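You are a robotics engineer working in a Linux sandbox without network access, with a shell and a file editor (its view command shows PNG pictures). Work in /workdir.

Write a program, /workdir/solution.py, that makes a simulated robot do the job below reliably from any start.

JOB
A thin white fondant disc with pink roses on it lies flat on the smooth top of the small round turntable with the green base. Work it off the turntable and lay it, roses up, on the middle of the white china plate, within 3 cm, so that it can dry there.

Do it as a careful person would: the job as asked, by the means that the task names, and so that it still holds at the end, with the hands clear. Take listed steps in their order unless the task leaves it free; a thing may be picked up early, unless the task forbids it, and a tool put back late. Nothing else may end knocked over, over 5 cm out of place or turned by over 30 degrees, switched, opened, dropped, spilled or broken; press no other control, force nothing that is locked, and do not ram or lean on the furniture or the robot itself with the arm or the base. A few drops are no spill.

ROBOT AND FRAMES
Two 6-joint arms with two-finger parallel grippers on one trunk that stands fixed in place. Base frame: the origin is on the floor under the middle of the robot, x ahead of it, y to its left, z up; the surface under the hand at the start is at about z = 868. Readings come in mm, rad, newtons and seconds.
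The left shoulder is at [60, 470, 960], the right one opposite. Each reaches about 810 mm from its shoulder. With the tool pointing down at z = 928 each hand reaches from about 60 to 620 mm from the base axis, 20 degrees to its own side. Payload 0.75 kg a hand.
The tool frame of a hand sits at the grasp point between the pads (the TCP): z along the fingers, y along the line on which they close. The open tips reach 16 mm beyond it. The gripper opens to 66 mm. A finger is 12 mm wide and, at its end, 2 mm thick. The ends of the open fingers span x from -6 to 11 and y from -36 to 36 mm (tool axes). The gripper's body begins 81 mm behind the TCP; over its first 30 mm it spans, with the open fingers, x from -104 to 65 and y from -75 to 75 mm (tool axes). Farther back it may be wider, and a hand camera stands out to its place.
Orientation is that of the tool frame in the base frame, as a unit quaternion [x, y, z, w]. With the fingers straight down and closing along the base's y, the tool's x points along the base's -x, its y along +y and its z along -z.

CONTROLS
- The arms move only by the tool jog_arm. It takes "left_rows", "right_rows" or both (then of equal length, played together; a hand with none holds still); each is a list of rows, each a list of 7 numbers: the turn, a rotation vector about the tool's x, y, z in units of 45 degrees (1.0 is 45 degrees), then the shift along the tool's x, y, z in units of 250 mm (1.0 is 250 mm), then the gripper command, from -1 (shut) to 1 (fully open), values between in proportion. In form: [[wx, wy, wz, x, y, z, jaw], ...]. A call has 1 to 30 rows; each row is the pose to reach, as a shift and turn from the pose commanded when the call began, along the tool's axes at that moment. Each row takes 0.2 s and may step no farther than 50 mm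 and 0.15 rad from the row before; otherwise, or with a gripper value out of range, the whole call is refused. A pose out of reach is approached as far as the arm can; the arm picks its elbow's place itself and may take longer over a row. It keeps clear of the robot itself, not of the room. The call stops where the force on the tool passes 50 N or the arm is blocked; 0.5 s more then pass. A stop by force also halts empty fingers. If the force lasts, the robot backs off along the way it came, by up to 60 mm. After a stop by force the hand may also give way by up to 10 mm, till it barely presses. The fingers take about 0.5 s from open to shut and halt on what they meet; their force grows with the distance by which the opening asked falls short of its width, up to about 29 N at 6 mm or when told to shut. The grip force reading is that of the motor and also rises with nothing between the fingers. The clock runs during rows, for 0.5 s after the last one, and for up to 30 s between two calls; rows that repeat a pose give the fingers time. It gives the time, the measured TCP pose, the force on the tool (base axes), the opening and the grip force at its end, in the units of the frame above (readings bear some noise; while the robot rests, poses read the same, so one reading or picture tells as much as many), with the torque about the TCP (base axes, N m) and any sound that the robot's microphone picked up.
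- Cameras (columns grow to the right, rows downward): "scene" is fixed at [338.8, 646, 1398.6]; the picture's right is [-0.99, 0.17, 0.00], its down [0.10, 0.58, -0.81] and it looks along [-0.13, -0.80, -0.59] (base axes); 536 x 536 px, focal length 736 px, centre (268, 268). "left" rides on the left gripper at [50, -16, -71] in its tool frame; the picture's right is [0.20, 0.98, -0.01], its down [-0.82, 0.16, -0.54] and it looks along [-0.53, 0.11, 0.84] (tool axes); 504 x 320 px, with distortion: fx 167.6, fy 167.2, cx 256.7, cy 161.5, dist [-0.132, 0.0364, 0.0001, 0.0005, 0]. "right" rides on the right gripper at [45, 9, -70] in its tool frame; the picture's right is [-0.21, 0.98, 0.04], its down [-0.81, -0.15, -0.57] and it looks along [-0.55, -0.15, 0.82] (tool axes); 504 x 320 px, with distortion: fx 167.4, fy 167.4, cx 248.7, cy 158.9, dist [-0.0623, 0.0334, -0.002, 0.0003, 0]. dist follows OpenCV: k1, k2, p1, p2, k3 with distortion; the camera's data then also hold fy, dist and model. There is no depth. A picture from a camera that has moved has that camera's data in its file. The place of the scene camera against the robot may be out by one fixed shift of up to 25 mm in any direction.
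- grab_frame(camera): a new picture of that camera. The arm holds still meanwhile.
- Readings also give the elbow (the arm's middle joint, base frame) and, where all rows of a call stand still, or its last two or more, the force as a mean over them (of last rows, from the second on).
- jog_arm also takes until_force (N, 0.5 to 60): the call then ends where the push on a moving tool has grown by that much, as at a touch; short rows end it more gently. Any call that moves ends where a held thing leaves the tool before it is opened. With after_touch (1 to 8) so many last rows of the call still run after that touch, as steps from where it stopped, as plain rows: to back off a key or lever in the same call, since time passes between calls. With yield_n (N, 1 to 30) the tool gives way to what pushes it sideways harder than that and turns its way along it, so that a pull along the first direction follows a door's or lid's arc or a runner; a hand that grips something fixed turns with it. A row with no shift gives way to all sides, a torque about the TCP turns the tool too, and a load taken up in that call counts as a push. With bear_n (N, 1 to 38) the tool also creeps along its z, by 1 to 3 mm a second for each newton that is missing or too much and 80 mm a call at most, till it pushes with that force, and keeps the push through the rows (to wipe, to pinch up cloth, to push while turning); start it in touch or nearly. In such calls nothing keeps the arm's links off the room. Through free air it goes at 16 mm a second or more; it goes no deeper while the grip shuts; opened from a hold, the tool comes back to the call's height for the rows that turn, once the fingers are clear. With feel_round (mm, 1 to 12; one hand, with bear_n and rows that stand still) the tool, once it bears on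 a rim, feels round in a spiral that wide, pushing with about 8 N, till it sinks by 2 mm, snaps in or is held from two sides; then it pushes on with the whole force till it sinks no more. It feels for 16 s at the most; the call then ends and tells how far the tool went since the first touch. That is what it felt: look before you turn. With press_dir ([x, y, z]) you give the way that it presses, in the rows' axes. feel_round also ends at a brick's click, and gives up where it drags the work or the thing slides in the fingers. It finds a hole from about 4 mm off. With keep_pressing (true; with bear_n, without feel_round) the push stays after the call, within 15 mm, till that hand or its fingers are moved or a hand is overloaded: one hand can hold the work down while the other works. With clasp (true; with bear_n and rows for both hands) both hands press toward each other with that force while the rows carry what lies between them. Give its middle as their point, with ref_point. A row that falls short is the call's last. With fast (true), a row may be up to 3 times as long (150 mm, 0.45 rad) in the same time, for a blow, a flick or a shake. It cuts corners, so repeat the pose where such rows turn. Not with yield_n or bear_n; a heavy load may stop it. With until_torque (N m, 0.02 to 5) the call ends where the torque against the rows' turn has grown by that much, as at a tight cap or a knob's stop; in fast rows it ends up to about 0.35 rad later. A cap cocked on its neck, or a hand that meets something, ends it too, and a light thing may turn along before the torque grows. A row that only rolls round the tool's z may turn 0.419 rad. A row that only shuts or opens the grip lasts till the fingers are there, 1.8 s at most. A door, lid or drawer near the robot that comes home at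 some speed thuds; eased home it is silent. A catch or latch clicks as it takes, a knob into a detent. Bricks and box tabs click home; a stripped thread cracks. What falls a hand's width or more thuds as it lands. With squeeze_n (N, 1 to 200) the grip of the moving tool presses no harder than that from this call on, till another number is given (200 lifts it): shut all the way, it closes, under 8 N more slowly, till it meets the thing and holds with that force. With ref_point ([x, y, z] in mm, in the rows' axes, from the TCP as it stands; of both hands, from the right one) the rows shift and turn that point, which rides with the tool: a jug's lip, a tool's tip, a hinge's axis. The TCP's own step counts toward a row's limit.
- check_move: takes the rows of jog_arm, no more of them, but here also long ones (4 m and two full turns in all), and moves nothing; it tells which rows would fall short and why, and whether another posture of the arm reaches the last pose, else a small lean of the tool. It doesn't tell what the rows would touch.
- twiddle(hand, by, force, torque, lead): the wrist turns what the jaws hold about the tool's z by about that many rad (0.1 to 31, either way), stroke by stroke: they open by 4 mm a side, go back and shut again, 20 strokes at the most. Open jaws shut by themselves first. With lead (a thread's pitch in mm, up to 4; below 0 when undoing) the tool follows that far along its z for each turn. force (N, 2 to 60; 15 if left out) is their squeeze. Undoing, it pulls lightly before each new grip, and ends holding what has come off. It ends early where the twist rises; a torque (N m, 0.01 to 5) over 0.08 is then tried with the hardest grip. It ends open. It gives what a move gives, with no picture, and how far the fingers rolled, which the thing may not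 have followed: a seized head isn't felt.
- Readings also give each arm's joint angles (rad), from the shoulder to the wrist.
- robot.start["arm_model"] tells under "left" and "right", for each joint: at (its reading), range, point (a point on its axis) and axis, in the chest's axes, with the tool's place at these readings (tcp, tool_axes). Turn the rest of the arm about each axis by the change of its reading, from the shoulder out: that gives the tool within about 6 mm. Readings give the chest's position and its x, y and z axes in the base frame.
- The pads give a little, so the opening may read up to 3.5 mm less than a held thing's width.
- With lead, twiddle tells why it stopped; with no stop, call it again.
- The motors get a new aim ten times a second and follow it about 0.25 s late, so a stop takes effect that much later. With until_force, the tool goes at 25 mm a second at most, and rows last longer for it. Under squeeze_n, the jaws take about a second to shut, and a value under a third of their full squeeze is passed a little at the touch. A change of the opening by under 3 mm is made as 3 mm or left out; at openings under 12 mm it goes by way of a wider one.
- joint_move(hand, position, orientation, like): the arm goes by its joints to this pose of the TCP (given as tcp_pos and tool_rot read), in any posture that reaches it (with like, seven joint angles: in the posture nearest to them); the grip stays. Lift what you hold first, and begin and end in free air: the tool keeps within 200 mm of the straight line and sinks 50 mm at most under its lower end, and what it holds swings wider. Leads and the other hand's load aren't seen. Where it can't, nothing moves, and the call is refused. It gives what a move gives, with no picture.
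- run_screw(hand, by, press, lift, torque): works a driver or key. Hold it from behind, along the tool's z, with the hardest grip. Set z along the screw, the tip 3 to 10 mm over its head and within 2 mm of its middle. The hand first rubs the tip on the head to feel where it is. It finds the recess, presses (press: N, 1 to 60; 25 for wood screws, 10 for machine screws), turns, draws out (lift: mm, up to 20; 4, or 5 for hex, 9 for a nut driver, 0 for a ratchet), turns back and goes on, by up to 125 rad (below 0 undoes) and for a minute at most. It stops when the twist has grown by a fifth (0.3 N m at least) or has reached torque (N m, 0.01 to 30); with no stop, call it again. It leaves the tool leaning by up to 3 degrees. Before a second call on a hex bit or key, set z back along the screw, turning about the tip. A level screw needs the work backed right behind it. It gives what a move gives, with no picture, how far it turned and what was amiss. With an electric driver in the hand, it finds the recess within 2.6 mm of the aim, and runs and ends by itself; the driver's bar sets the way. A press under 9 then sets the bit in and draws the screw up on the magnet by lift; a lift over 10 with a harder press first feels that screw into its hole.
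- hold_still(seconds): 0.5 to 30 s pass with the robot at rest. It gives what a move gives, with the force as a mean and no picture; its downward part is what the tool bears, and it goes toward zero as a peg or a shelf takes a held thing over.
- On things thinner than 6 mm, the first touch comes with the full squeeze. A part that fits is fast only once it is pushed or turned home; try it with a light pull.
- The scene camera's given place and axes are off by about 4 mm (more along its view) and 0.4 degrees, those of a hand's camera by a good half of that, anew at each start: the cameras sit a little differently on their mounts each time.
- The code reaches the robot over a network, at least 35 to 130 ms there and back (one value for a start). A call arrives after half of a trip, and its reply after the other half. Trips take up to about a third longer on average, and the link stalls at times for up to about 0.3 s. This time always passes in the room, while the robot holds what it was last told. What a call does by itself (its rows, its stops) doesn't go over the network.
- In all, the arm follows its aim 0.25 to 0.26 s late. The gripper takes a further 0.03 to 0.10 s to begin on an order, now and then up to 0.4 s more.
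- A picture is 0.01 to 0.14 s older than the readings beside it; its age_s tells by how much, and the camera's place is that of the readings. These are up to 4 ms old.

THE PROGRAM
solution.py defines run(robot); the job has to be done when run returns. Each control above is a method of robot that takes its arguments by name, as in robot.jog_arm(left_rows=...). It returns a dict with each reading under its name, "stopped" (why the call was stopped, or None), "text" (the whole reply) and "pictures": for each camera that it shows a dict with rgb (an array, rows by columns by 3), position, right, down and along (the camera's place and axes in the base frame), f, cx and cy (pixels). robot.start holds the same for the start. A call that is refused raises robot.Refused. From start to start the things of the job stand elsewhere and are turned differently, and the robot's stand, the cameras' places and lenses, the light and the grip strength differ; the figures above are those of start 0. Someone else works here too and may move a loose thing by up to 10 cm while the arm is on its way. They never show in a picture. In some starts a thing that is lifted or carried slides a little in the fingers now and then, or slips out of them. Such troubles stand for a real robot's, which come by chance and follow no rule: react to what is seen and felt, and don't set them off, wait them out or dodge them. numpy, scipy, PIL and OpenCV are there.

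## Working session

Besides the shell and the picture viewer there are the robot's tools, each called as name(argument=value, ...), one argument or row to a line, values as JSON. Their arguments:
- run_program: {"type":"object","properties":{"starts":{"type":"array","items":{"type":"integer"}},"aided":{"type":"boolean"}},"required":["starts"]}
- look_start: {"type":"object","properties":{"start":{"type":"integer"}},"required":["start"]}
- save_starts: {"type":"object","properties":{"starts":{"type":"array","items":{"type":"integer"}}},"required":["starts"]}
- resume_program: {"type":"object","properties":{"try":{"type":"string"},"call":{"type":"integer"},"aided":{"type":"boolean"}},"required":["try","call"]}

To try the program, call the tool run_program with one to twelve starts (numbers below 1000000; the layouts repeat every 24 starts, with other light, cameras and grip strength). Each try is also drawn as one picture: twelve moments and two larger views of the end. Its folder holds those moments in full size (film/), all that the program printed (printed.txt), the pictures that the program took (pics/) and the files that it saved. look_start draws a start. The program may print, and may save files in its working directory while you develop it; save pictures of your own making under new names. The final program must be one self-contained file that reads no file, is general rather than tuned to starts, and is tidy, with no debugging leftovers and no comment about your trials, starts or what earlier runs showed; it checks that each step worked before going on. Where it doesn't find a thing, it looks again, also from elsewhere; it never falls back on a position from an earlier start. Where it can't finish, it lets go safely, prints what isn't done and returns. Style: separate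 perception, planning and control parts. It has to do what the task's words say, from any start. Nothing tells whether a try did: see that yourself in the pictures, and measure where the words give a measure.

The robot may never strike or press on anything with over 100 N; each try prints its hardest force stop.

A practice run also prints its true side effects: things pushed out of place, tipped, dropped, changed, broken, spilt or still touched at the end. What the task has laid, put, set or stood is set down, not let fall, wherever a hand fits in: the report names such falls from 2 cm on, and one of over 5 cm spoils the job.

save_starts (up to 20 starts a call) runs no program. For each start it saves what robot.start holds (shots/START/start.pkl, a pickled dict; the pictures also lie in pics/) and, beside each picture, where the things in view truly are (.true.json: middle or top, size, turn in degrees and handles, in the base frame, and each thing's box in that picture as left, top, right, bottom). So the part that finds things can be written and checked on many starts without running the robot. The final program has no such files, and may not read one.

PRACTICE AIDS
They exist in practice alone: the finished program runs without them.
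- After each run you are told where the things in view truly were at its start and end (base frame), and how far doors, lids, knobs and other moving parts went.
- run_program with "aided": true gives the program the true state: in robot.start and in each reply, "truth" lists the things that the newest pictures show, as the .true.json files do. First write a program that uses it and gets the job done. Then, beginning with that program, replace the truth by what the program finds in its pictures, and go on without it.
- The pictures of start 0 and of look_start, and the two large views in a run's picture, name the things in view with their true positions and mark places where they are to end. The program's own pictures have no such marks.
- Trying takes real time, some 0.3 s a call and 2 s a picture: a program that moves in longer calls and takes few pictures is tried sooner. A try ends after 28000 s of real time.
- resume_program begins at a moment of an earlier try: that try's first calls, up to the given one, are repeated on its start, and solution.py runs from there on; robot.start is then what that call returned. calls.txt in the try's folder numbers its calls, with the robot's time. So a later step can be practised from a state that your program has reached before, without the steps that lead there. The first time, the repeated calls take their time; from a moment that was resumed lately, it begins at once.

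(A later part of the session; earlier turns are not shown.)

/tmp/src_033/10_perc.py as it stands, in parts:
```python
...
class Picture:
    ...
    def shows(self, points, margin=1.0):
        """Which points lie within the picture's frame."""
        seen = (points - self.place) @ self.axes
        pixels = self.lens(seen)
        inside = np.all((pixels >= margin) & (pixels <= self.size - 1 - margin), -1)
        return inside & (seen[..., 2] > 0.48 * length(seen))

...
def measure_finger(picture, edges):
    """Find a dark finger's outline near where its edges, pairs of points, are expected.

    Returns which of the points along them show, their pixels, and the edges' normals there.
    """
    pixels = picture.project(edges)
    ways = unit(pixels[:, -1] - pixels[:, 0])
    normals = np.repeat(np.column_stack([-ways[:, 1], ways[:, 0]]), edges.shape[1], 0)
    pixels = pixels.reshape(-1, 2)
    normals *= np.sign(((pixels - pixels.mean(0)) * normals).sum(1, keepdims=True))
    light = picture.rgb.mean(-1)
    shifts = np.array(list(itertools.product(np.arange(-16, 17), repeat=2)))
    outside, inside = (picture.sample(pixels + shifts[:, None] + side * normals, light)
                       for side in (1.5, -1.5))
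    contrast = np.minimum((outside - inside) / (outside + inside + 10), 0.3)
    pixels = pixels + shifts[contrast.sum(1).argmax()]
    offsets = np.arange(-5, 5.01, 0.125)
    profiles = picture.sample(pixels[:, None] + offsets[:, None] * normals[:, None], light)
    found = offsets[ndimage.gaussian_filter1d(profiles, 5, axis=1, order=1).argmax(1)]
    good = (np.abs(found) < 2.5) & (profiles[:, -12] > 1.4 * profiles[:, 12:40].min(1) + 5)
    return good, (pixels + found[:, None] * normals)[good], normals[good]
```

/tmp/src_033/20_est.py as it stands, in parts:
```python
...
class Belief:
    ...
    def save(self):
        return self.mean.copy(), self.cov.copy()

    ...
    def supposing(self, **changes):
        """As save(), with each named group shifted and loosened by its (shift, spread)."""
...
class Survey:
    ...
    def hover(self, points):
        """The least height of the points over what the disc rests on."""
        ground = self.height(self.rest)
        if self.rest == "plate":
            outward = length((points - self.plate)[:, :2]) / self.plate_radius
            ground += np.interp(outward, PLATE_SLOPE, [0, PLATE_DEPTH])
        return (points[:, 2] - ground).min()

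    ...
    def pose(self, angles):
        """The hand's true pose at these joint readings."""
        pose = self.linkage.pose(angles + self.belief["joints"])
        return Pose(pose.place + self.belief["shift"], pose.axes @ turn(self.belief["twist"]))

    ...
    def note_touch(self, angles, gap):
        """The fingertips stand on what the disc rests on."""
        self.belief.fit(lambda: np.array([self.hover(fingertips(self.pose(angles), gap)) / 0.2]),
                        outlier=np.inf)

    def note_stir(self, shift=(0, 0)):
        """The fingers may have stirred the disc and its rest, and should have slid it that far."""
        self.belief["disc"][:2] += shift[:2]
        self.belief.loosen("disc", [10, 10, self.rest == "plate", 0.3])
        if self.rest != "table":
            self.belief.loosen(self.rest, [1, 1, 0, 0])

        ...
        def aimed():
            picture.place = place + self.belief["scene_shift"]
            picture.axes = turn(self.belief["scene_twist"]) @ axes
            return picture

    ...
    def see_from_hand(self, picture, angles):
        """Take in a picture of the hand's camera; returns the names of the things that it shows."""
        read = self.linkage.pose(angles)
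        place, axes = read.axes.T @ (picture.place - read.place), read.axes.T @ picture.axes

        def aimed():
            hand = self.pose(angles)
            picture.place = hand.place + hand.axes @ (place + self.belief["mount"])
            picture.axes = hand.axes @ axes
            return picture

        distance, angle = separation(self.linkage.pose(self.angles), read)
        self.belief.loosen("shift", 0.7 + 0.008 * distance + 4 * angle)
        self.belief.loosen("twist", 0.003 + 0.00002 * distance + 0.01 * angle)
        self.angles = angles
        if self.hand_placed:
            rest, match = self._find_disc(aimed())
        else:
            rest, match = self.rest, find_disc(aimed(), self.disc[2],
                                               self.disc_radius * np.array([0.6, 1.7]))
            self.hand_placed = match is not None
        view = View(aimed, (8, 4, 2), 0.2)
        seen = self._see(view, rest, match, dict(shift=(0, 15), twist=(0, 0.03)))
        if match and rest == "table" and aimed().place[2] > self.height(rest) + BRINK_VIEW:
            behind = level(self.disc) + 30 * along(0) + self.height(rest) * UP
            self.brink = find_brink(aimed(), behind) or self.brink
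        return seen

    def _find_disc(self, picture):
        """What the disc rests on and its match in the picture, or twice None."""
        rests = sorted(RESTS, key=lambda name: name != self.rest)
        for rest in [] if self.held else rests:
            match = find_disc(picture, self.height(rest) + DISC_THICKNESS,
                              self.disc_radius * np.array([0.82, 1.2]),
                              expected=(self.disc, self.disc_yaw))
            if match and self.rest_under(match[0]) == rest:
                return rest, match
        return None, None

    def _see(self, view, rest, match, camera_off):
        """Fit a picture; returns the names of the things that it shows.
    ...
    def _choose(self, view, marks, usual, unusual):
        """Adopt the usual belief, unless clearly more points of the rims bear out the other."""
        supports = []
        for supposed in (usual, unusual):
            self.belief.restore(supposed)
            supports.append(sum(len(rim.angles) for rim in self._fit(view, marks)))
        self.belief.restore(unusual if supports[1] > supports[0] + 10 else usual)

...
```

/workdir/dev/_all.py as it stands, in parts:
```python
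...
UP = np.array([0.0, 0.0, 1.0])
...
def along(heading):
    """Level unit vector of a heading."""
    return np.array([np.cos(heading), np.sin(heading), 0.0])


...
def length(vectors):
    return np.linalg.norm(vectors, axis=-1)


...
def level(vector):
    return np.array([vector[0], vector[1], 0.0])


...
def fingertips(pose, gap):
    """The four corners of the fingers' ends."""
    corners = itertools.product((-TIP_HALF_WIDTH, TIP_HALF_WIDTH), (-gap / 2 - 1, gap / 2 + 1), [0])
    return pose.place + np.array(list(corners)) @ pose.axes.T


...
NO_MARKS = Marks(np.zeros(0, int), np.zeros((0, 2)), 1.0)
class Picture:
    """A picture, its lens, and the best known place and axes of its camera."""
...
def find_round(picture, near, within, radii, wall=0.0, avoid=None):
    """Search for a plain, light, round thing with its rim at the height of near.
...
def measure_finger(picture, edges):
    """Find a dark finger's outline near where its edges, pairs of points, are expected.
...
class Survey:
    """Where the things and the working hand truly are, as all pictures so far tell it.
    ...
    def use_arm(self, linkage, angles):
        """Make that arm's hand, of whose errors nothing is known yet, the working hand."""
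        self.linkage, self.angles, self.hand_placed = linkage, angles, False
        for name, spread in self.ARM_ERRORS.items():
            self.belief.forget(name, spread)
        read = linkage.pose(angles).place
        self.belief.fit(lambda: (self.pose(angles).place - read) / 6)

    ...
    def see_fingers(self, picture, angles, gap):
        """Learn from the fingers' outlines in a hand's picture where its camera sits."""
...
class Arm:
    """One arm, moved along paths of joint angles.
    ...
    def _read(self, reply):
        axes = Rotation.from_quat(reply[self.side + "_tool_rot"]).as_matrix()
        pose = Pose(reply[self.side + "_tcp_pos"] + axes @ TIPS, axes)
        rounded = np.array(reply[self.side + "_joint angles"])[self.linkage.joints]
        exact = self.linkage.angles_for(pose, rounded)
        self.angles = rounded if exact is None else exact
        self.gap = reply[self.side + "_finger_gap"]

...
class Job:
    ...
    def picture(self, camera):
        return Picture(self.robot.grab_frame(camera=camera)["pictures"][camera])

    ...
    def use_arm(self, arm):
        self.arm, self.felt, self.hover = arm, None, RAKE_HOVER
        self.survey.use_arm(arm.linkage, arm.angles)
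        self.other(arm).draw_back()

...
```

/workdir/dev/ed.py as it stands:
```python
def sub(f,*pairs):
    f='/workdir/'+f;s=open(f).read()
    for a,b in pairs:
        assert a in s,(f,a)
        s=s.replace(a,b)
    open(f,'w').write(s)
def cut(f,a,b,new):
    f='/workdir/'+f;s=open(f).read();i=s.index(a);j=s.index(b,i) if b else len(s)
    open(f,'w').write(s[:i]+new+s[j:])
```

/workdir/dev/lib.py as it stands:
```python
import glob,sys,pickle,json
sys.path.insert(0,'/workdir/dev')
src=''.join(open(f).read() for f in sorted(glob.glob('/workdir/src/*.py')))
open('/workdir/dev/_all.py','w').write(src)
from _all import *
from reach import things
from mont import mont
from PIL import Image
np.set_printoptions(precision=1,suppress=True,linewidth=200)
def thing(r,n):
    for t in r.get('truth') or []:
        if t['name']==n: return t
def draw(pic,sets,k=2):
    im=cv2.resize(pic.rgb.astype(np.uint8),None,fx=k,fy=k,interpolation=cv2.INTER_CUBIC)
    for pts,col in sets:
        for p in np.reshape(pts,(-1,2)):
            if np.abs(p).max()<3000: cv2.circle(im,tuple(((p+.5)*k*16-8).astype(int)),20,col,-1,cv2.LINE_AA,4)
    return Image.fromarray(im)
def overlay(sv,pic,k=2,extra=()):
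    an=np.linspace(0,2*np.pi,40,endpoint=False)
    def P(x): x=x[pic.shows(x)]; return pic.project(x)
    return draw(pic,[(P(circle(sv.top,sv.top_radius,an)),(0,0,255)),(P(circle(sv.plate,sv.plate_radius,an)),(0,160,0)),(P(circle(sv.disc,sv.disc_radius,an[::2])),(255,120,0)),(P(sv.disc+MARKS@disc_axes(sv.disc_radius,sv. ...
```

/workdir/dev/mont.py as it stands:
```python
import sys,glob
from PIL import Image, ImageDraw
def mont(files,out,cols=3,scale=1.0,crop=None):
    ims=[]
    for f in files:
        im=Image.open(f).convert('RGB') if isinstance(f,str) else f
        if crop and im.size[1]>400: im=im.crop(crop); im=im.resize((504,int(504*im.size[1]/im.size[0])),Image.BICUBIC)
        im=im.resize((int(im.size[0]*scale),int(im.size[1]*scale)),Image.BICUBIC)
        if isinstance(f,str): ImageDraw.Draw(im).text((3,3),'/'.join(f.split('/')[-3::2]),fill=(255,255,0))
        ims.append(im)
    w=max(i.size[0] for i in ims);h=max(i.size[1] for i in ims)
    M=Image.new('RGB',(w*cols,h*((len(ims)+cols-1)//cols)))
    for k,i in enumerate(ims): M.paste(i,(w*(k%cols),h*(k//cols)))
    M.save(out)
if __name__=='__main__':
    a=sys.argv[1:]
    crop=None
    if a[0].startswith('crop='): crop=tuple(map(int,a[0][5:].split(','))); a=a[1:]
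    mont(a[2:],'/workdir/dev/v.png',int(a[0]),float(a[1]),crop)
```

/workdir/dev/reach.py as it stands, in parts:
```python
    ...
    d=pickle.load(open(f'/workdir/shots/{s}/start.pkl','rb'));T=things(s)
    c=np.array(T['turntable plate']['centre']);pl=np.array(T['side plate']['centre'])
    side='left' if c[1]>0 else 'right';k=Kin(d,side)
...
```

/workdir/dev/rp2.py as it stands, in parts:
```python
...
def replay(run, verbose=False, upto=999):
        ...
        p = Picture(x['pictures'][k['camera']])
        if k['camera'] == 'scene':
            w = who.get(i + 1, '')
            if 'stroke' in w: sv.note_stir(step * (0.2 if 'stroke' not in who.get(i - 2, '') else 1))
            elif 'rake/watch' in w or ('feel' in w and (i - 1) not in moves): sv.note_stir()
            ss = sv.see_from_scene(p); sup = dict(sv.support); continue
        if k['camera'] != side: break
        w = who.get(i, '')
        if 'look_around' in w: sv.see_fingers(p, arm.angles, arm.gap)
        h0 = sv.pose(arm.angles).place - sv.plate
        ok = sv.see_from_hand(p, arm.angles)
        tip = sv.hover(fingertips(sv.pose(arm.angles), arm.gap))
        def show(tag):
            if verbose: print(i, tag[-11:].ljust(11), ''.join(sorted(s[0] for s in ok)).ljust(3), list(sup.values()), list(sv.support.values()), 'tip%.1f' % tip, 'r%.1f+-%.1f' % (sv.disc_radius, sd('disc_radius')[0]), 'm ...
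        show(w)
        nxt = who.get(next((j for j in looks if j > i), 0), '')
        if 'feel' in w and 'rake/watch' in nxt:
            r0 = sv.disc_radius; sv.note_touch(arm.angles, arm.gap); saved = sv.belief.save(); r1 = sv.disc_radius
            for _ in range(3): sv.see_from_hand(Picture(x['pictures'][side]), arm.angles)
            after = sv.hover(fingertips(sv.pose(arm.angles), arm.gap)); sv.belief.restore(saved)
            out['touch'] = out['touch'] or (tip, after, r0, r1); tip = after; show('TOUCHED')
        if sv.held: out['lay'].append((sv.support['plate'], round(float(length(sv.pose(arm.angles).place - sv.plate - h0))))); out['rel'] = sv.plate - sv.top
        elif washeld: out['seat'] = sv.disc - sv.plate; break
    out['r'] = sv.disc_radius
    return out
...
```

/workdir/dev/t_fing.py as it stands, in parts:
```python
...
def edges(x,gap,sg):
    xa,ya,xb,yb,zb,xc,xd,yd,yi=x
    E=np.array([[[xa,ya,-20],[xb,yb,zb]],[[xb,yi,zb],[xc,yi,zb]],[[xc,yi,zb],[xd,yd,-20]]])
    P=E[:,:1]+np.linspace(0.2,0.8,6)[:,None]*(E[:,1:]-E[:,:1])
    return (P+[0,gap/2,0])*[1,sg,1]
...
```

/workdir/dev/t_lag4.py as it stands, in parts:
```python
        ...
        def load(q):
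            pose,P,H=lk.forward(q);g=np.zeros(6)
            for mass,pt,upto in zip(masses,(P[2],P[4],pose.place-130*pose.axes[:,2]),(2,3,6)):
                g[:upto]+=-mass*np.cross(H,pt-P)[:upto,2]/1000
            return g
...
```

View /workdir/dev/v.png

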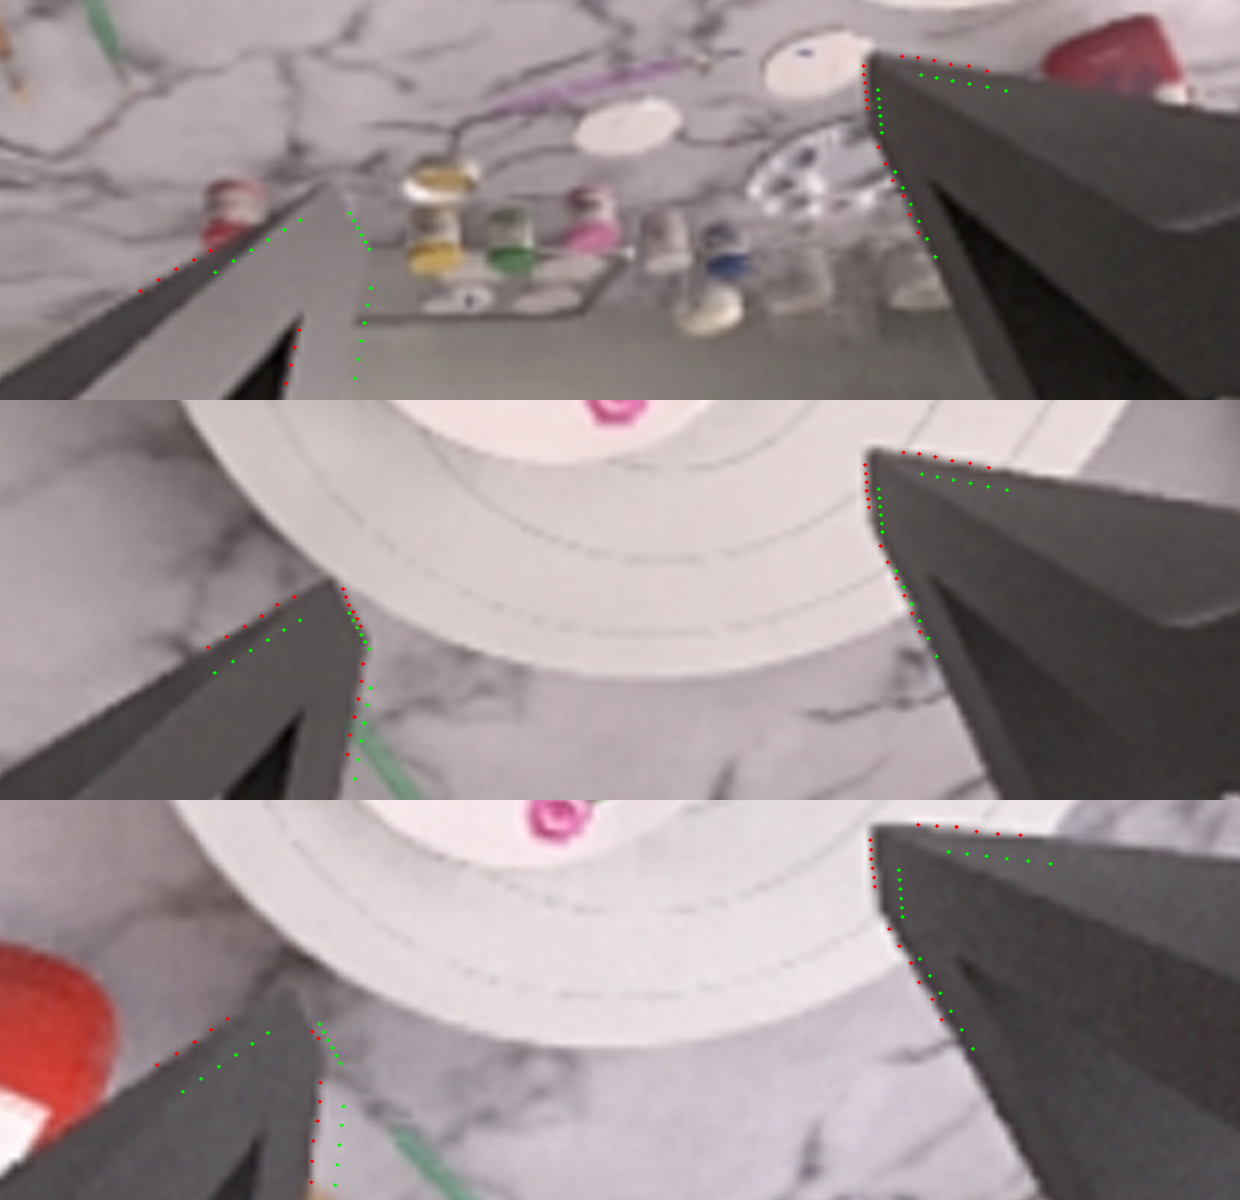

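```bash
cd /workdir/dev; export OMP_NUM_THREADS=1; sed -n 1,25p reach.py | cut -c1-200; python3 - <<'E'
s=open('rp2.py').read()
s=s.replace("r0 = sv.disc_radius; sv.note_touch","r0 = length(level(sv.plate - sv.top)); sv.note_touch").replace("r1 = sv.disc_radius","r1 = length(level(sv.plate - sv.top))")
s=s.replace("if 'look_around' in w: sv.see_fingers(p, arm.angles, arm.gap)","if 'look_around' in w: sv.see_fingers(p, arm.angles, arm.gap); out.setdefault('mz', []).append(sv.belief['mount'][2])")
open('rp2.py','w').write(s)
E
cat > t_all2.py <<'E'
from rp2 import *
def truth(layout):
    T={}
    for f in glob.glob(f'/workdir/shots/{layout}/**/*.true.json',recursive=True):
        j=json.load(open(f))
        for t in (j if isinstance(j,list) else j.get('things')): T[t['name']]=t
    return length(level(np.array(T['side plate']['centre'])-T['turntable plate']['centre']))
for f in sorted(sum((glob.glob(f'/workdir/runs/{p}_start*/log.pkl') for p in sys.argv[1:]),[])):
    run=f.split('/')[-2]
    try: o=replay(run); D=truth(int(run.split('start')[1])%24)
    except Exception as e: print(run,'ERR',repr(e)[:80]); continue
    if not o or not o['touch'] or 'rel' not in o: print(run,None); continue
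    t=o['touch']
    print(run[:3],run[9:].rjust(4),'mz',np.array(o['mz'][:3]),'tip %.1f>%.1f'%t[:2],'Derr %.0f %.0f %.0f'%(t[2]-D,t[3]-D,length(level(o['rel']))-D),'lay',' '.join('%d/%d'%x for x in o['lay'][:4]),'seat %.0f'%length(o.get('seat',np.zeros(2))[:2]),flush=True)
E
time timeout 570 python3 t_all2.py 024 025 026 030 034 | tee /tmp/base.txt
```

```text
import sys;sys.path.insert(0,'/workdir/dev')
from kin import *
import pickle,json
np.set_printoptions(precision=2,suppress=True,linewidth=200)
def things(s):
    T={}
    for c in ['scene','left','right']:
        for t in json.load(open(f'/workdir/shots/{s}/pics/000_{c}.true.json'))['things']: T[t['name']]=t
    return T
def path(k,q,p,R,n=12):
    a,B,_,_=k.fk(q); w=rotv(R@B.T); ok=True;mn=9
    for i in range(1,n+1):
        q,o=k.ik(a+(p-a)*i/n,rotm(w*i/n)@B,q); ok&=o; mn=min(mn,abs(q[4]))
    return q,ok,mn
if __name__=='__main__':
  for s in [0,2,3,5,10,11,14,16,18,23]:
    d=pickle.load(open(f'/workdir/shots/{s}/start.pkl','rb'));T=things(s)
    c=np.array(T['turntable plate']['centre']);pl=np.array(T['side plate']['centre'])
    side='left' if c[1]>0 else 'right';k=Kin(d,side)
    print(s,side,c,pl)
    for up in (1,-1):
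      for hd in (-30,0,20,40):
        h=np.radians(hd);u=np.array([np.cos(h),np.sin(h),0])
        q,ok0,_=path(k,k.at,c+[0,0,100],down_pose(h+np.pi))
        q,ok,mn=path(k,q,c-110*u+[0,0,15],side_pose(h,np.radians(28),up))
024  300 mz [-0.6 -0.4 -0.3] tip -0.4>-0.0 Derr 0 2 1 lay 0/0 30/2 29/1 25/0 seat 4
024  301 mz [-0.1  0.2  0.3] tip -0.1>-0.0 Derr 0 0 -0 lay 0/0 50/1 34/0 33/0 seat 2
024  302 mz [1.4 1.4] tip -0.1>0.0 Derr -2 -2 -1 lay 0/0 24/2 22/0 23/0 seat 4
024  303 mz [1.4 1.1] tip 0.3>0.0 Derr -2 -2 -2 lay 0/1 26/2 27/0 24/0 seat 4
024  304 mz [2.3 2.4 2.2] tip -0.2>-0.1 Derr -3 -3 -2 lay 0/1 22/3 19/1 17/1 seat 4
024  305 mz [-2.5 -2.8 -2.8] tip -0.1>-0.0 Derr -0 0 0 lay 0/1 26/1 21/1 21/1 seat 8
024  306 mz [-0.2  0.1] tip -0.4>0.0 Derr -4 -3 -3 lay 0/1 25/3 20/1 18/0 seat 2
024  307 mz [-0.8 -0.8] tip 0.6>0.0 Derr -2 -3 -4 lay 0/1 30/5 24/1 23/1 seat 2
024  308 mz [-0.3 -0.4] tip 0.7>-0.0 Derr -1 -3 -3 lay 0/1 40/3 34/1 32/1 seat 4
024  309 mz [-1.  -0.9] tip 0.1>-0.0 Derr -3 -3 -3 lay 0/0 25/5 21/1 23/1 seat 10
024  310 mz [0.6 0.6] tip 0.6>0.1 Derr -2 -3 -2 lay 0/1 24/3 19/0 19/0 seat 1
024  311 mz [-2.1 -2.  -2. ] tip -1.7>-0.1 Derr -13 -6 -6 lay 0/1 26/4 23/1 19/1 seat 6
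025  312 mz [0.7 0.6] tip -0.3>-0.0 Derr -2 -1 -1 lay 0/1 18/1 20/0 17/0 seat 1
025  313 mz [-2. -2.] tip 0.8>0.1 Derr -2 -5 -4 lay 0/1 25/3 20/0 19/0 seat 4
025  314 mz [0.9 1. ] tip 0.3>-0.0 Derr 1 -0 -0 lay 0/1 15/4 15/1 14/0 seat 3
025  315 mz [3.4 3.3 3.4] tip 0.3>-0.0 Derr -1 -1 -1 lay 19/0 30/3 30/0 28/0 seat 14
025  316 mz [2.8 2.9] tip -0.9>-0.0 Derr -7 -4 -3 lay 0/1 16/4 23/1 24/0 seat 1
025  317 mz [ 2.5 -1.3 -1.6] tip -0.1>-0.0 Derr -2 -1 -1 lay 0/0 17/1 20/2 19/0 seat 3
025  318 mz [0.7 0.9] tip -0.1>-0.0 Derr -4 -3 -1 lay 0/1 22/4 16/1 17/0 seat 1
025  319 mz [0.2 0.1 0.1] tip 0.0>0.1 Derr -5 -5 -3 lay 0/1 25/2 18/1 19/0 seat 2
025_start320 ERR KeyError('turntable plate')
025  321 mz [-0.7 -0.8 -0.8] tip 0.4>0.0 Derr -3 -4 -2 lay 10/1 19/5 20/1 21/0 seat 5
025  322 mz [-2.1 -2.1 -2.1] tip 0.3>0.0 Derr -2 -3 -2 lay 0/1 27/3 18/0 18/1 seat 3
025  323 mz [-0.8 -0.8 -0.9] tip -2.0>-0.1 Derr -9 -4 -3 lay 0/1 0/0 19/5 19/1 seat 2
026  314 mz [1.7 1.4] tip 0.6>0.0 Derr 1 -0 -1 lay 0/1 13/4 14/0 15/1 seat 3
026  316 mz [2.7 2.7] tip -1.3>-0.1 Derr -8 -3 -2 lay 0/1 16/3 23/1 21/1 seat 2
026  319 mz [0.3 0.2 0.2] tip 2.1>0.1 Derr 3 -4 -3 lay 0/1 20/7 20/1 21/0 seat 3
026  321 mz [-0.6 -0.8] tip -0.8>-0.0 Derr -4 -2 -1 lay 10/1 19/3 19/1 21/1 seat 10
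026  338 mz [-2.2 -2.5] tip 0.6>0.0 Derr -1 -2 -2 lay 0/1 47/2 36/1 36/0 seat 3
026  362 mz [1.8 1.8] tip -0.4>-0.0 Derr -3 -2 -1 lay 0/1 33/3 28/1 26/0 seat 1
030 4975 mz [0.3 0.1] tip 0.5>0.1 Derr -1 -2 -2 lay 0/1 seat 20
034 5200 mz [-3.6 -3.6 -3.6] tip 0.4>0.0 Derr -2 -3 -2 lay 0/1 46/4 46/0 33/1 seat 10
034 5250 mz [8.4 7.8 7.6] tip 6.9>0.4 Derr -8 -27 -10 lay 0/2 22/12 23/0 25/2 seat 3
034 5375 mz [-0.9 -1.  -1.2] tip -1.7>-0.0 Derr -32 -28 -30 lay 0/1 0/0 0/0 0/0 seat 294
real	8m51.498s
user	8m47.081s
sys	0m3.251s
```

```bash
cd /workdir/dev; export OMP_NUM_THREADS=1; cat > t_fing3.py <<'E'
from lib import *
import _all,re
for f in sorted(sum((glob.glob(f'/workdir/runs/{p}_start*/log.pkl') for p in sys.argv[1:]),[])):
  run=f.split('/')[-2]; L=pickle.load(open(f,'rb'))
  calls=[int(l.split()[0]) for l in open(f.replace('log.pkl','out.txt')) if re.match(r'\s*\d+ look \S*look_around',l)][:3]; o=[];zs=[];low=0
  for c in calls:
    class R: pass
    r=R(); r.start=L[0][2]; side=L[c][1]['camera']; arm=Arm(r,side); arm._read([x for n,k,x in L[:c] if n!='grab_frame'][-1])
    sv=Survey(((np.array([400,0,900.]),0),(np.array([400,0,896.]),80),(np.array([400,250,867.]),100))); sv.use_arm(arm.linkage,arm.angles)
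    p=Picture(L[c][2]['pictures'][side]); got=[]
    def mf(pic,e): r=measure_finger(pic,e); got.append(''.join(map(str,r[0].reshape(3,-1).sum(1)))); return r
    _all.measure_finger=mf; sv.see_fingers(p,arm.angles,arm.gap); o.append('%s %s'%(','.join(got),sv.belief['mount'])); zs.append(sv.belief['mount'][2]); low|=min(''.join(got))<'3'
  if low or np.ptp(zs)>1: print(run[9:],' | '.join(o))
  else: print(run[9:],end='; ')
E
python3 t_fing3.py 022 024 025 030 031 032 034
```

```text
120; 123; 128 666,666 [ 0.8  0.6 -3.7] | 666,666 [ 0.9  0.8 -4.6] | 666,666 [ 0.7  0.7 -3.4]
130; 131; 133; 134; 136; 137; 140; 143; 234; 300; 301; 302; 303; 304; 305; 306; 307; 308; 309; 310 666,666 [ 0.6 -0.3  0.6] | 666,656 [-0.6  0.4 -0.4]
311; 312; 313; 314; 315; 316; 317 666,504 [-3.9  4.4  2.5] | 566,665 [-1.8  3.8 -1.4] | 666,666 [-1.7  2.7 -1.7]
318; 319; 320 666,666 [ 2.  -3.4 -2.8] | 666,666 [ 2.  -3.1 -3.9]
321; 322 666,665 [ 1.8 -0.2 -2.1] | 666,665 [ 1.  -0.5 -2.2] | 666,666 [ 0.9 -0.5 -1.2]
323; 4975; 12 666,666 [-0.   1.  -1.4] | 666,666 [-1.3  0.8 -1.4] | 666,666 [-1.2  0.6 -0.3]
16 666,666 [ 0.4  3.5 -1.7] | 666,666 [ 0.5  3.1 -2.2] | 666,566 [ 0.1  3.6 -3.2]
18; 23; 7 666,666 [-0.6  1.2 -0.8] | 666,666 [ 0.   1.2 -1.7] | 666,666 [-1.1  1.5 -1.8]
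1 666,666 [0.7 2.4 0.7] | 666,666 [-0.5  2.8  0.6] | 313,666 [1.1 5.1 1.2]
2 666,666 [ 0.6  1.1 -0.3] | 666,646 [ 0.7  1.1 -0.3] | 600,666 [1.  3.7 0.7]
21 666,666 [ 1.7  1.2 -3. ] | 666,666 [ 1.4  1.5 -2.2] | 412,665 [1.7 4.7 2.2]
5; 7; 9 666,666 [-0.1  0.6  3.5] | 666,666 [-0.5  0.9  2.5] | 621,666 [1.  1.7 1.3]
5200; 5250 666,505 [-6.2  2.9  8.4] | 666,665 [-1.6  1.1 -3.2] | 666,666 [-1.7  0.9 -2.6]
5375 666,466 [-2.4  2.4 -0.9] | 666,566 [-2.1  2.3 -1.2] | 666,526 [-2.4  2.1 -2.4]
```

```bash
cd /workdir/dev; export OMP_NUM_THREADS=1; python3 - <<'E'
from ed import sub
sub('src/10_perc.py',
('''    Returns which of the points along them show, their pixels, and the edges' normals there.
''','''    Returns which of the points along them show, their pixels, and the edges' normals there.
    None count unless half of each edge shows.
'''),
('''1.4 * profiles[:, 12:40].min(1) + 5)
''','''1.4 * profiles[:, 12:40].min(1) + 5)
    good &= good.reshape(edges.shape[:2]).mean(1).min() >= 0.5
'''))
sub('src/20_est.py',
('''        """The fingertips stand on what the disc rests on."""
''','''        """The fingertips stand on what the disc rests on.

        A small miss is put down to the survey's scale; any more, to their camera's mount.
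        """
        hand = self.pose(angles)
        miss = self.hover(fingertips(hand, gap))
        excess = (miss - np.clip(miss, -2, 2)) * UP
        self.belief["shift"][:] -= excess
        self.belief["mount"][:] += excess @ hand.axes
'''),
('''            self.hand_placed = match is not None
''','''            self.hand_placed = match is not None
        if not self.hand_placed:
            return set()
'''))
s=open('rp2.py').read()
s=s.replace("        ok = sv.see_from_hand(p, arm.angles)\n","        if sv.held and w: pickle.dump((sv, x['pictures'][side], arm.angles), open(f'/tmp/lay/{run}_{i}.pkl', 'wb'))\n        ok = sv.see_from_hand(p, arm.angles)\n")
open('rp2.py','w').write(s)
E
mkdir -p /tmp/lay; python3 rp2.py 034_start5250 28; python3 rp2.py 034_start5375 123 | awk 'NR<=5 || NR>=32';  python3 rp2.py 025_start323 | awk 'NR<=4 || /lay/'
```

```text
4 find_disc       [39, 72] [39, 72] tip45.1 r33.3+-1.4 mount [0. 0. 0.] [2.4 2.4 2.4] pl-top [ 38.2 244.4 -29. ] R97
8 look_around dpt [39, 72] [116, 57] tip173.8 r34.9+-0.7 mount [-2.   1.2 -1.1] [0.9 0.4 2. ] pl-top [ 39.9 257.2 -31.6] R103
11 look_around dpt [39, 72] [129, 25] tip104.5 r35.2+-0.6 mount [-1.5  1.1 -2.9] [0.1 0.1 0.3] pl-top [ 40.3 259.8 -31.7] R103
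14 look_around dpt [34, 72] [125, 8] tip52.5 r35.5+-0.5 mount [-1.6  1.  -2.9] [0.1 0.1 0.2] pl-top [ 40.7 262.2 -32. ] R104
18 feel_ground dpt [25, 72] [75, 9] tip18.3 r35.5+-0.5 mount [-1.6  1.  -2.9] [0.1 0.1 0.2] pl-top [ 40.7 262.8 -31.9] R105
21 feel_ground dpt [23, 72] [44, 7] tip-1.7 r35.5+-0.5 mount [-1.6  1.  -2.9] [0.1 0.1 0.2] pl-top [ 40.8 263.3 -31.7] R105
24 feel_ground dt  [23, 72] [43, 0] tip-2.0 r35.5+-0.5 mount [-1.6  1.  -2.9] [0.1 0.1 0.2] pl-top [ 40.9 263.3 -31.6] R105
24 TOUCHED     dt  [23, 72] [43, 0] tip-0.1 r36.3+-0.2 mount [-1.6  1.  -2.8] [0.1 0.1 0.2] pl-top [ 41.8 268.9 -32.2] R107
28 rake/watch  dpt [25, 72] [77, 9] tip20.9 r36.3+-0.2 mount [-1.6  1.  -2.8] [0.1 0.1 0.2] pl-top [ 41.7 269.  -32.2] R107
4 find_disc       [22, 63] [22, 63] tip155.0 r32.9+-1.3 mount [0. 0. 0.] [2.4 2.4 2.4] pl-top [-47.3 296.2 -28.9] R94
7 look_around dt  [26, 63] [77, 0] tip183.3 r34.5+-0.8 mount [-2.4  2.4 -0.9] [0.1 0.1 0.3] pl-top [-48.9 309.5 -28.3] R99
10 look_around dpt [25, 33] [128, 8] tip107.5 r34.9+-0.6 mount [-2.3  2.4 -1. ] [0.1 0.1 0.2] pl-top [-50.7 317.3 -31.1] R101
13 look_around dt  [22, 35] [114, 0] tip62.8 r35.1+-0.5 mount [-2.3  2.3 -1.1] [0.1 0.1 0.2] pl-top [-51.4 320.3 -31.6] R102
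18 feel_ground dt  [10, 46] [63, 0] tip28.1 r35.2+-0.5 mount [-2.3  2.3 -1.1] [0.1 0.1 0.2] pl-top [-51.2 319.7 -31. ] R102
103 take        dpt [12, 62] [18, 33] tip-15.5 r35.4+-0.2 mount [-2.3  2.3 -1.1] [0.1 0.1 0.2] pl-top [-52.  324.5 -34.8] R103
108 lay         t   [12, 62] [54, 0] tip50.7 r35.4+-0.2 mount [-2.3  2.3 -1.1] [0.1 0.1 0.2] pl-top [-52.  324.6 -34.8] R103
111             p   [20, 53] [0, 30] tip51.4 r35.4+-0.1 mount [-2.3  2.3 -1.1] [0.1 0.1 0.2] pl-top [-52.3 325.  -34.9] R103
113 lay         p   [21, 52] [0, 34] tip51.6 r35.4+-0.1 mount [-2.3  2.3 -1.1] [0.1 0.1 0.2] pl-top [-52.4 325.  -34.9] R103
116             p   [21, 54] [0, 30] tip19.3 r35.5+-0.1 mount [-2.3  2.3 -1.1] [0.1 0.1 0.2] pl-top [-52.4 325.1 -35. ] R103
118 lay         p   [21, 53] [0, 29] tip19.3 r35.4+-0.1 mount [-2.3  2.3 -1.1] [0.1 0.1 0.2] pl-top [-52.4 325.  -35. ] R103
121             p   [20, 54] [0, 31] tip1.8 r35.5+-0.1 mount [-2.3  2.3 -1.1] [0.1 0.1 0.2] pl-top [-52.3 325.  -35. ] R103
123 lay         p   [20, 56] [0, 31] tip1.8 r35.5+-0.1 mount [-2.3  2.3 -1.1] [0.1 0.1 0.2] pl-top [-52.2 324.8 -35. ] R103
4 find_disc       [26, 71] [26, 71] tip164.8 r32.9+-1.3 mount [0. 0. 0.] [2.4 2.4 2.4] pl-top [-81.5 214.6 -29. ] R98
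7 look_around dpt [34, 71] [119, 20] tip131.9 r31.8+-0.6 mount [ 0.3  3.  -0.7] [0.1 0.1 0.3] pl-top [-74.  205.4 -23.1] R94
10 look_around dpt [34, 70] [118, 20] tip114.3 r31.8+-0.6 mount [ 0.1  3.1 -0.7] [0.1 0.1 0.2] pl-top [-73.5 205.1 -22.4] R93
13 look_around dpt [34, 68] [124, 8] tip64.8 r31.8+-0.5 mount [ 0.1  3.2 -0.9] [0.1 0.  0.2] pl-top [-73.8 205.2 -22.6] R93
71 lay         t   [28, 70] [46, 0] tip40.6 r31.6+-0.1 mount [ 0.1  3.2 -0.9] [0.1 0.  0.2] pl-top [-73.8 204.2 -23. ] R93
74 lay         p   [28, 64] [0, 18] tip46.3 r31.6+-0.1 mount [ 0.1  3.2 -0.9] [0.1 0.  0.2] pl-top [-73.7 204.2 -23. ] R93
77 lay         p   [28, 60] [0, 31] tip9.4 r31.6+-0.1 mount [ 0.1  3.2 -0.9] [0.1 0.  0.2] pl-top [-73.7 204.3 -23. ] R93
80 lay         p   [28, 60] [0, 30] tip-0.8 r31.6+-0.1 mount [ 0.1  3.2 -0.9] [0.1 0.  0.2] pl-top [-73.7 204.3 -23. ] R93
```

```bash
cd /workdir/dev; export OMP_NUM_THREADS=1; timeout 560 python3 t_all2.py 024 025 | tee /tmp/new.txt | cut -c5-
```

```text
 300 mz [-0.6 -0.4 -0.3] tip -0.4>-0.0 Derr 0 2 1 lay 0/0 30/2 29/1 25/0 seat 4
 301 mz [-0.1  0.2  0.3] tip -0.1>-0.0 Derr 0 0 -0 lay 0/0 50/1 34/0 33/0 seat 2
 302 mz [1.4 1.4] tip -0.1>0.0 Derr -2 -2 -1 lay 0/0 24/2 22/0 23/0 seat 4
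 303 mz [1.4 1.1] tip 0.3>0.0 Derr -2 -2 -2 lay 0/1 26/2 27/0 24/0 seat 4
 304 mz [2.3 2.3 2.2] tip -0.0>-0.1 Derr -3 -2 -1 lay 0/1 22/2 19/0 18/0 seat 4
 305 mz [-2.5 -2.8 -2.8] tip -0.1>-0.0 Derr -0 0 0 lay 0/1 26/1 21/1 21/1 seat 8
 306 mz [-0.2  0.1] tip -0.4>0.0 Derr -4 -3 -3 lay 0/1 25/3 20/1 18/0 seat 2
 307 mz [-0.8 -0.8] tip 0.6>0.0 Derr -2 -3 -4 lay 0/1 30/5 24/1 23/1 seat 2
 308 mz [-0.3 -0.4] tip 0.7>-0.0 Derr -1 -3 -3 lay 0/1 40/3 34/1 32/1 seat 4
 309 mz [-1.  -0.9] tip 0.1>-0.0 Derr -3 -3 -3 lay 0/0 25/5 21/1 23/1 seat 10
 310 mz [0.6 0.6] tip 0.6>0.1 Derr -2 -3 -2 lay 0/1 24/3 19/0 19/0 seat 1
 311 mz [-2.1 -2.  -2. ] tip 0.6>0.0 Derr -2 -4 -4 lay 0/0 26/2 23/1 20/0 seat 6
 312 mz [0.7 0.6] tip -0.3>-0.0 Derr -2 -1 -1 lay 0/1 18/1 20/0 17/0 seat 1
 313 mz [-2. -2.] tip 0.8>0.1 Derr -2 -5 -4 lay 0/1 25/3 20/0 19/0 seat 4
 314 mz [0.9 1. ] tip 0.3>-0.0 Derr 1 -0 -0 lay 0/1 15/4 15/1 14/0 seat 3
 315 mz [3.4 3.3 3.4] tip 0.3>-0.0 Derr -1 -1 -1 lay 19/0 30/3 30/0 28/0 seat 14
 316 mz [2.8 2.9] tip -0.9>-0.0 Derr -7 -4 -3 lay 0/1 16/4 23/1 24/0 seat 1
 317 mz [-1.1 -1.5 -1.8] tip -0.2>-0.0 Derr -2 -1 -1 lay 0/0 17/1 20/2 19/0 seat 3
 318 mz [0.7 0.9] tip -0.1>-0.0 Derr -4 -3 -1 lay 0/1 22/4 16/1 17/0 seat 1
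 319 mz [0.2 0.1 0.1] tip 0.0>0.1 Derr -5 -5 -3 lay 0/1 25/2 18/1 19/0 seat 2
start320 ERR KeyError('turntable plate')
 321 mz [-0.7 -0.8 -0.8] tip 0.4>0.0 Derr -3 -4 -2 lay 10/1 19/5 20/1 21/0 seat 5
 322 mz [-2.1 -2.1 -2.1] tip 0.3>0.0 Derr -2 -3 -2 lay 0/1 27/3 18/0 18/1 seat 3
 323 mz [-0.8 -0.7 -0.9] tip 0.6>0.0 Derr -2 -4 -3 lay 0/1 18/6 31/2 30/0 seat 2
```

```bash
cd /workdir/dev; export OMP_NUM_THREADS=1; python3 - <<'E'
from ed import sub
sub('src/20_est.py',
('''        if match and rest == "table" and aimed()''','''        if self.held and not seen:
            seen = self._regain_plate(view)
        if match and rest == "table" and aimed()'''),
('''    def _find_disc(self, picture):
''','''    def _regain_plate(self, view):
        """Search a hand's picture in which no rim was in its place; returns what it then shows."""
        picture = view.aimed()
        found = find_round(picture, self.plate, 50, self.plate_radius * np.array([0.8, 1.2]))
        if found is None:
            return set()
        middle = picture.place + (found[0] - picture.place) * self.plate_radius / found[1]
        self._choose(view, NO_MARKS, self.belief.save(),
                     self.belief.supposing(shift=(self.plate - middle, 10)))
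        return self._see(view, None, None, None)

    def _find_disc(self, picture):
'''))
E
cat > t_regain.py <<'E'
from lib import *
import copy,collections,time
rng=np.random.default_rng(0); res=collections.defaultdict(list); idx=collections.Counter()
fs=sorted(glob.glob('/tmp/lay/*.pkl'),key=lambda f:(f.rsplit('_',1)[0],int(f.rsplit('_',1)[1][:-4])))
for f in fs:
    run=f.rsplit('_',1)[0]; k=idx[run]; idx[run]+=1
    if k>2: continue
    sv,pd,an=pickle.load(open(f,'rb')); a=copy.deepcopy(sv); s0=a.see_from_hand(Picture(pd),an); ref=a.pose(an).place-a.plate
    b=copy.deepcopy(sv); b.belief['shift'][:]+=rng.uniform(15,30)*along(rng.uniform(0,7))+rng.uniform(-12,12)*UP; h0=b.pose(an).place-b.plate
    s=b.see_from_hand(Picture(pd),an); e=b.pose(an).place-b.plate-ref
    res[k].append(('%.0f/%.0f'%(length(e[:2]),e[2])+('' if 'plate' in s else 't')) if s else '-')
for k,v in res.items(): print(k,*v)
E
time python3 t_regain.py
```

```text
0 - - - - - - - - - 23/6t - - - 16/-7t - - 23/-9t - - - - 21/0t 30/-4t 13/6t 28/10t
1 50/32 0/-0 16/3 1/0 15/10 57/38 22/-12 0/-0 4/-0 3/1 - 21/-14 0/0 18/11 - 2/10 - 25/5 5/3 26/16 0/0 - 0/-0 - 0/0
2 - - 24/13 - - - 22/-9 - - - - - 26/11 - - - - 18/2 - - - - - - 47/31
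real	0m26.967s
user	0m26.275s
sys	0m0.179s
```

```bash
cd /workdir/dev; python3 - <<'E'
from ed import sub,cut
sub('src/20_est.py',('''        if self.held and not seen:
            seen = self._regain_plate(view)
''',''))
cut('src/20_est.py','    def _regain_plate(','    def _find_disc(','')
E
cd /workdir; dev/build.sh final; awk 'length>100' solution.py; diff /tmp/final_033.py solution.py; cp solution.py /tmp/final_035.py; rm -rf /tmp/src_035; cp -r src /tmp/src_035
```

```text
503a504
>     None count unless half of each edge shows.
519a521
>     good &= good.reshape(edges.shape[:2]).mean(1).min() >= 0.5
721c723,731
<         """The fingertips stand on what the disc rests on."""
---
>         """The fingertips stand on what the disc rests on.
> 
>         A small miss is put down to the survey's scale; any more, to their camera's mount.
>         """
>         hand = self.pose(angles)
>         miss = self.hover(fingertips(hand, gap))
>         excess = (miss - np.clip(miss, -2, 2)) * UP
>         self.belief["shift"][:] -= excess
>         self.belief["mount"][:] += excess @ hand.axes
796a807,808
>         if not self.hand_placed:
>             return set()
```

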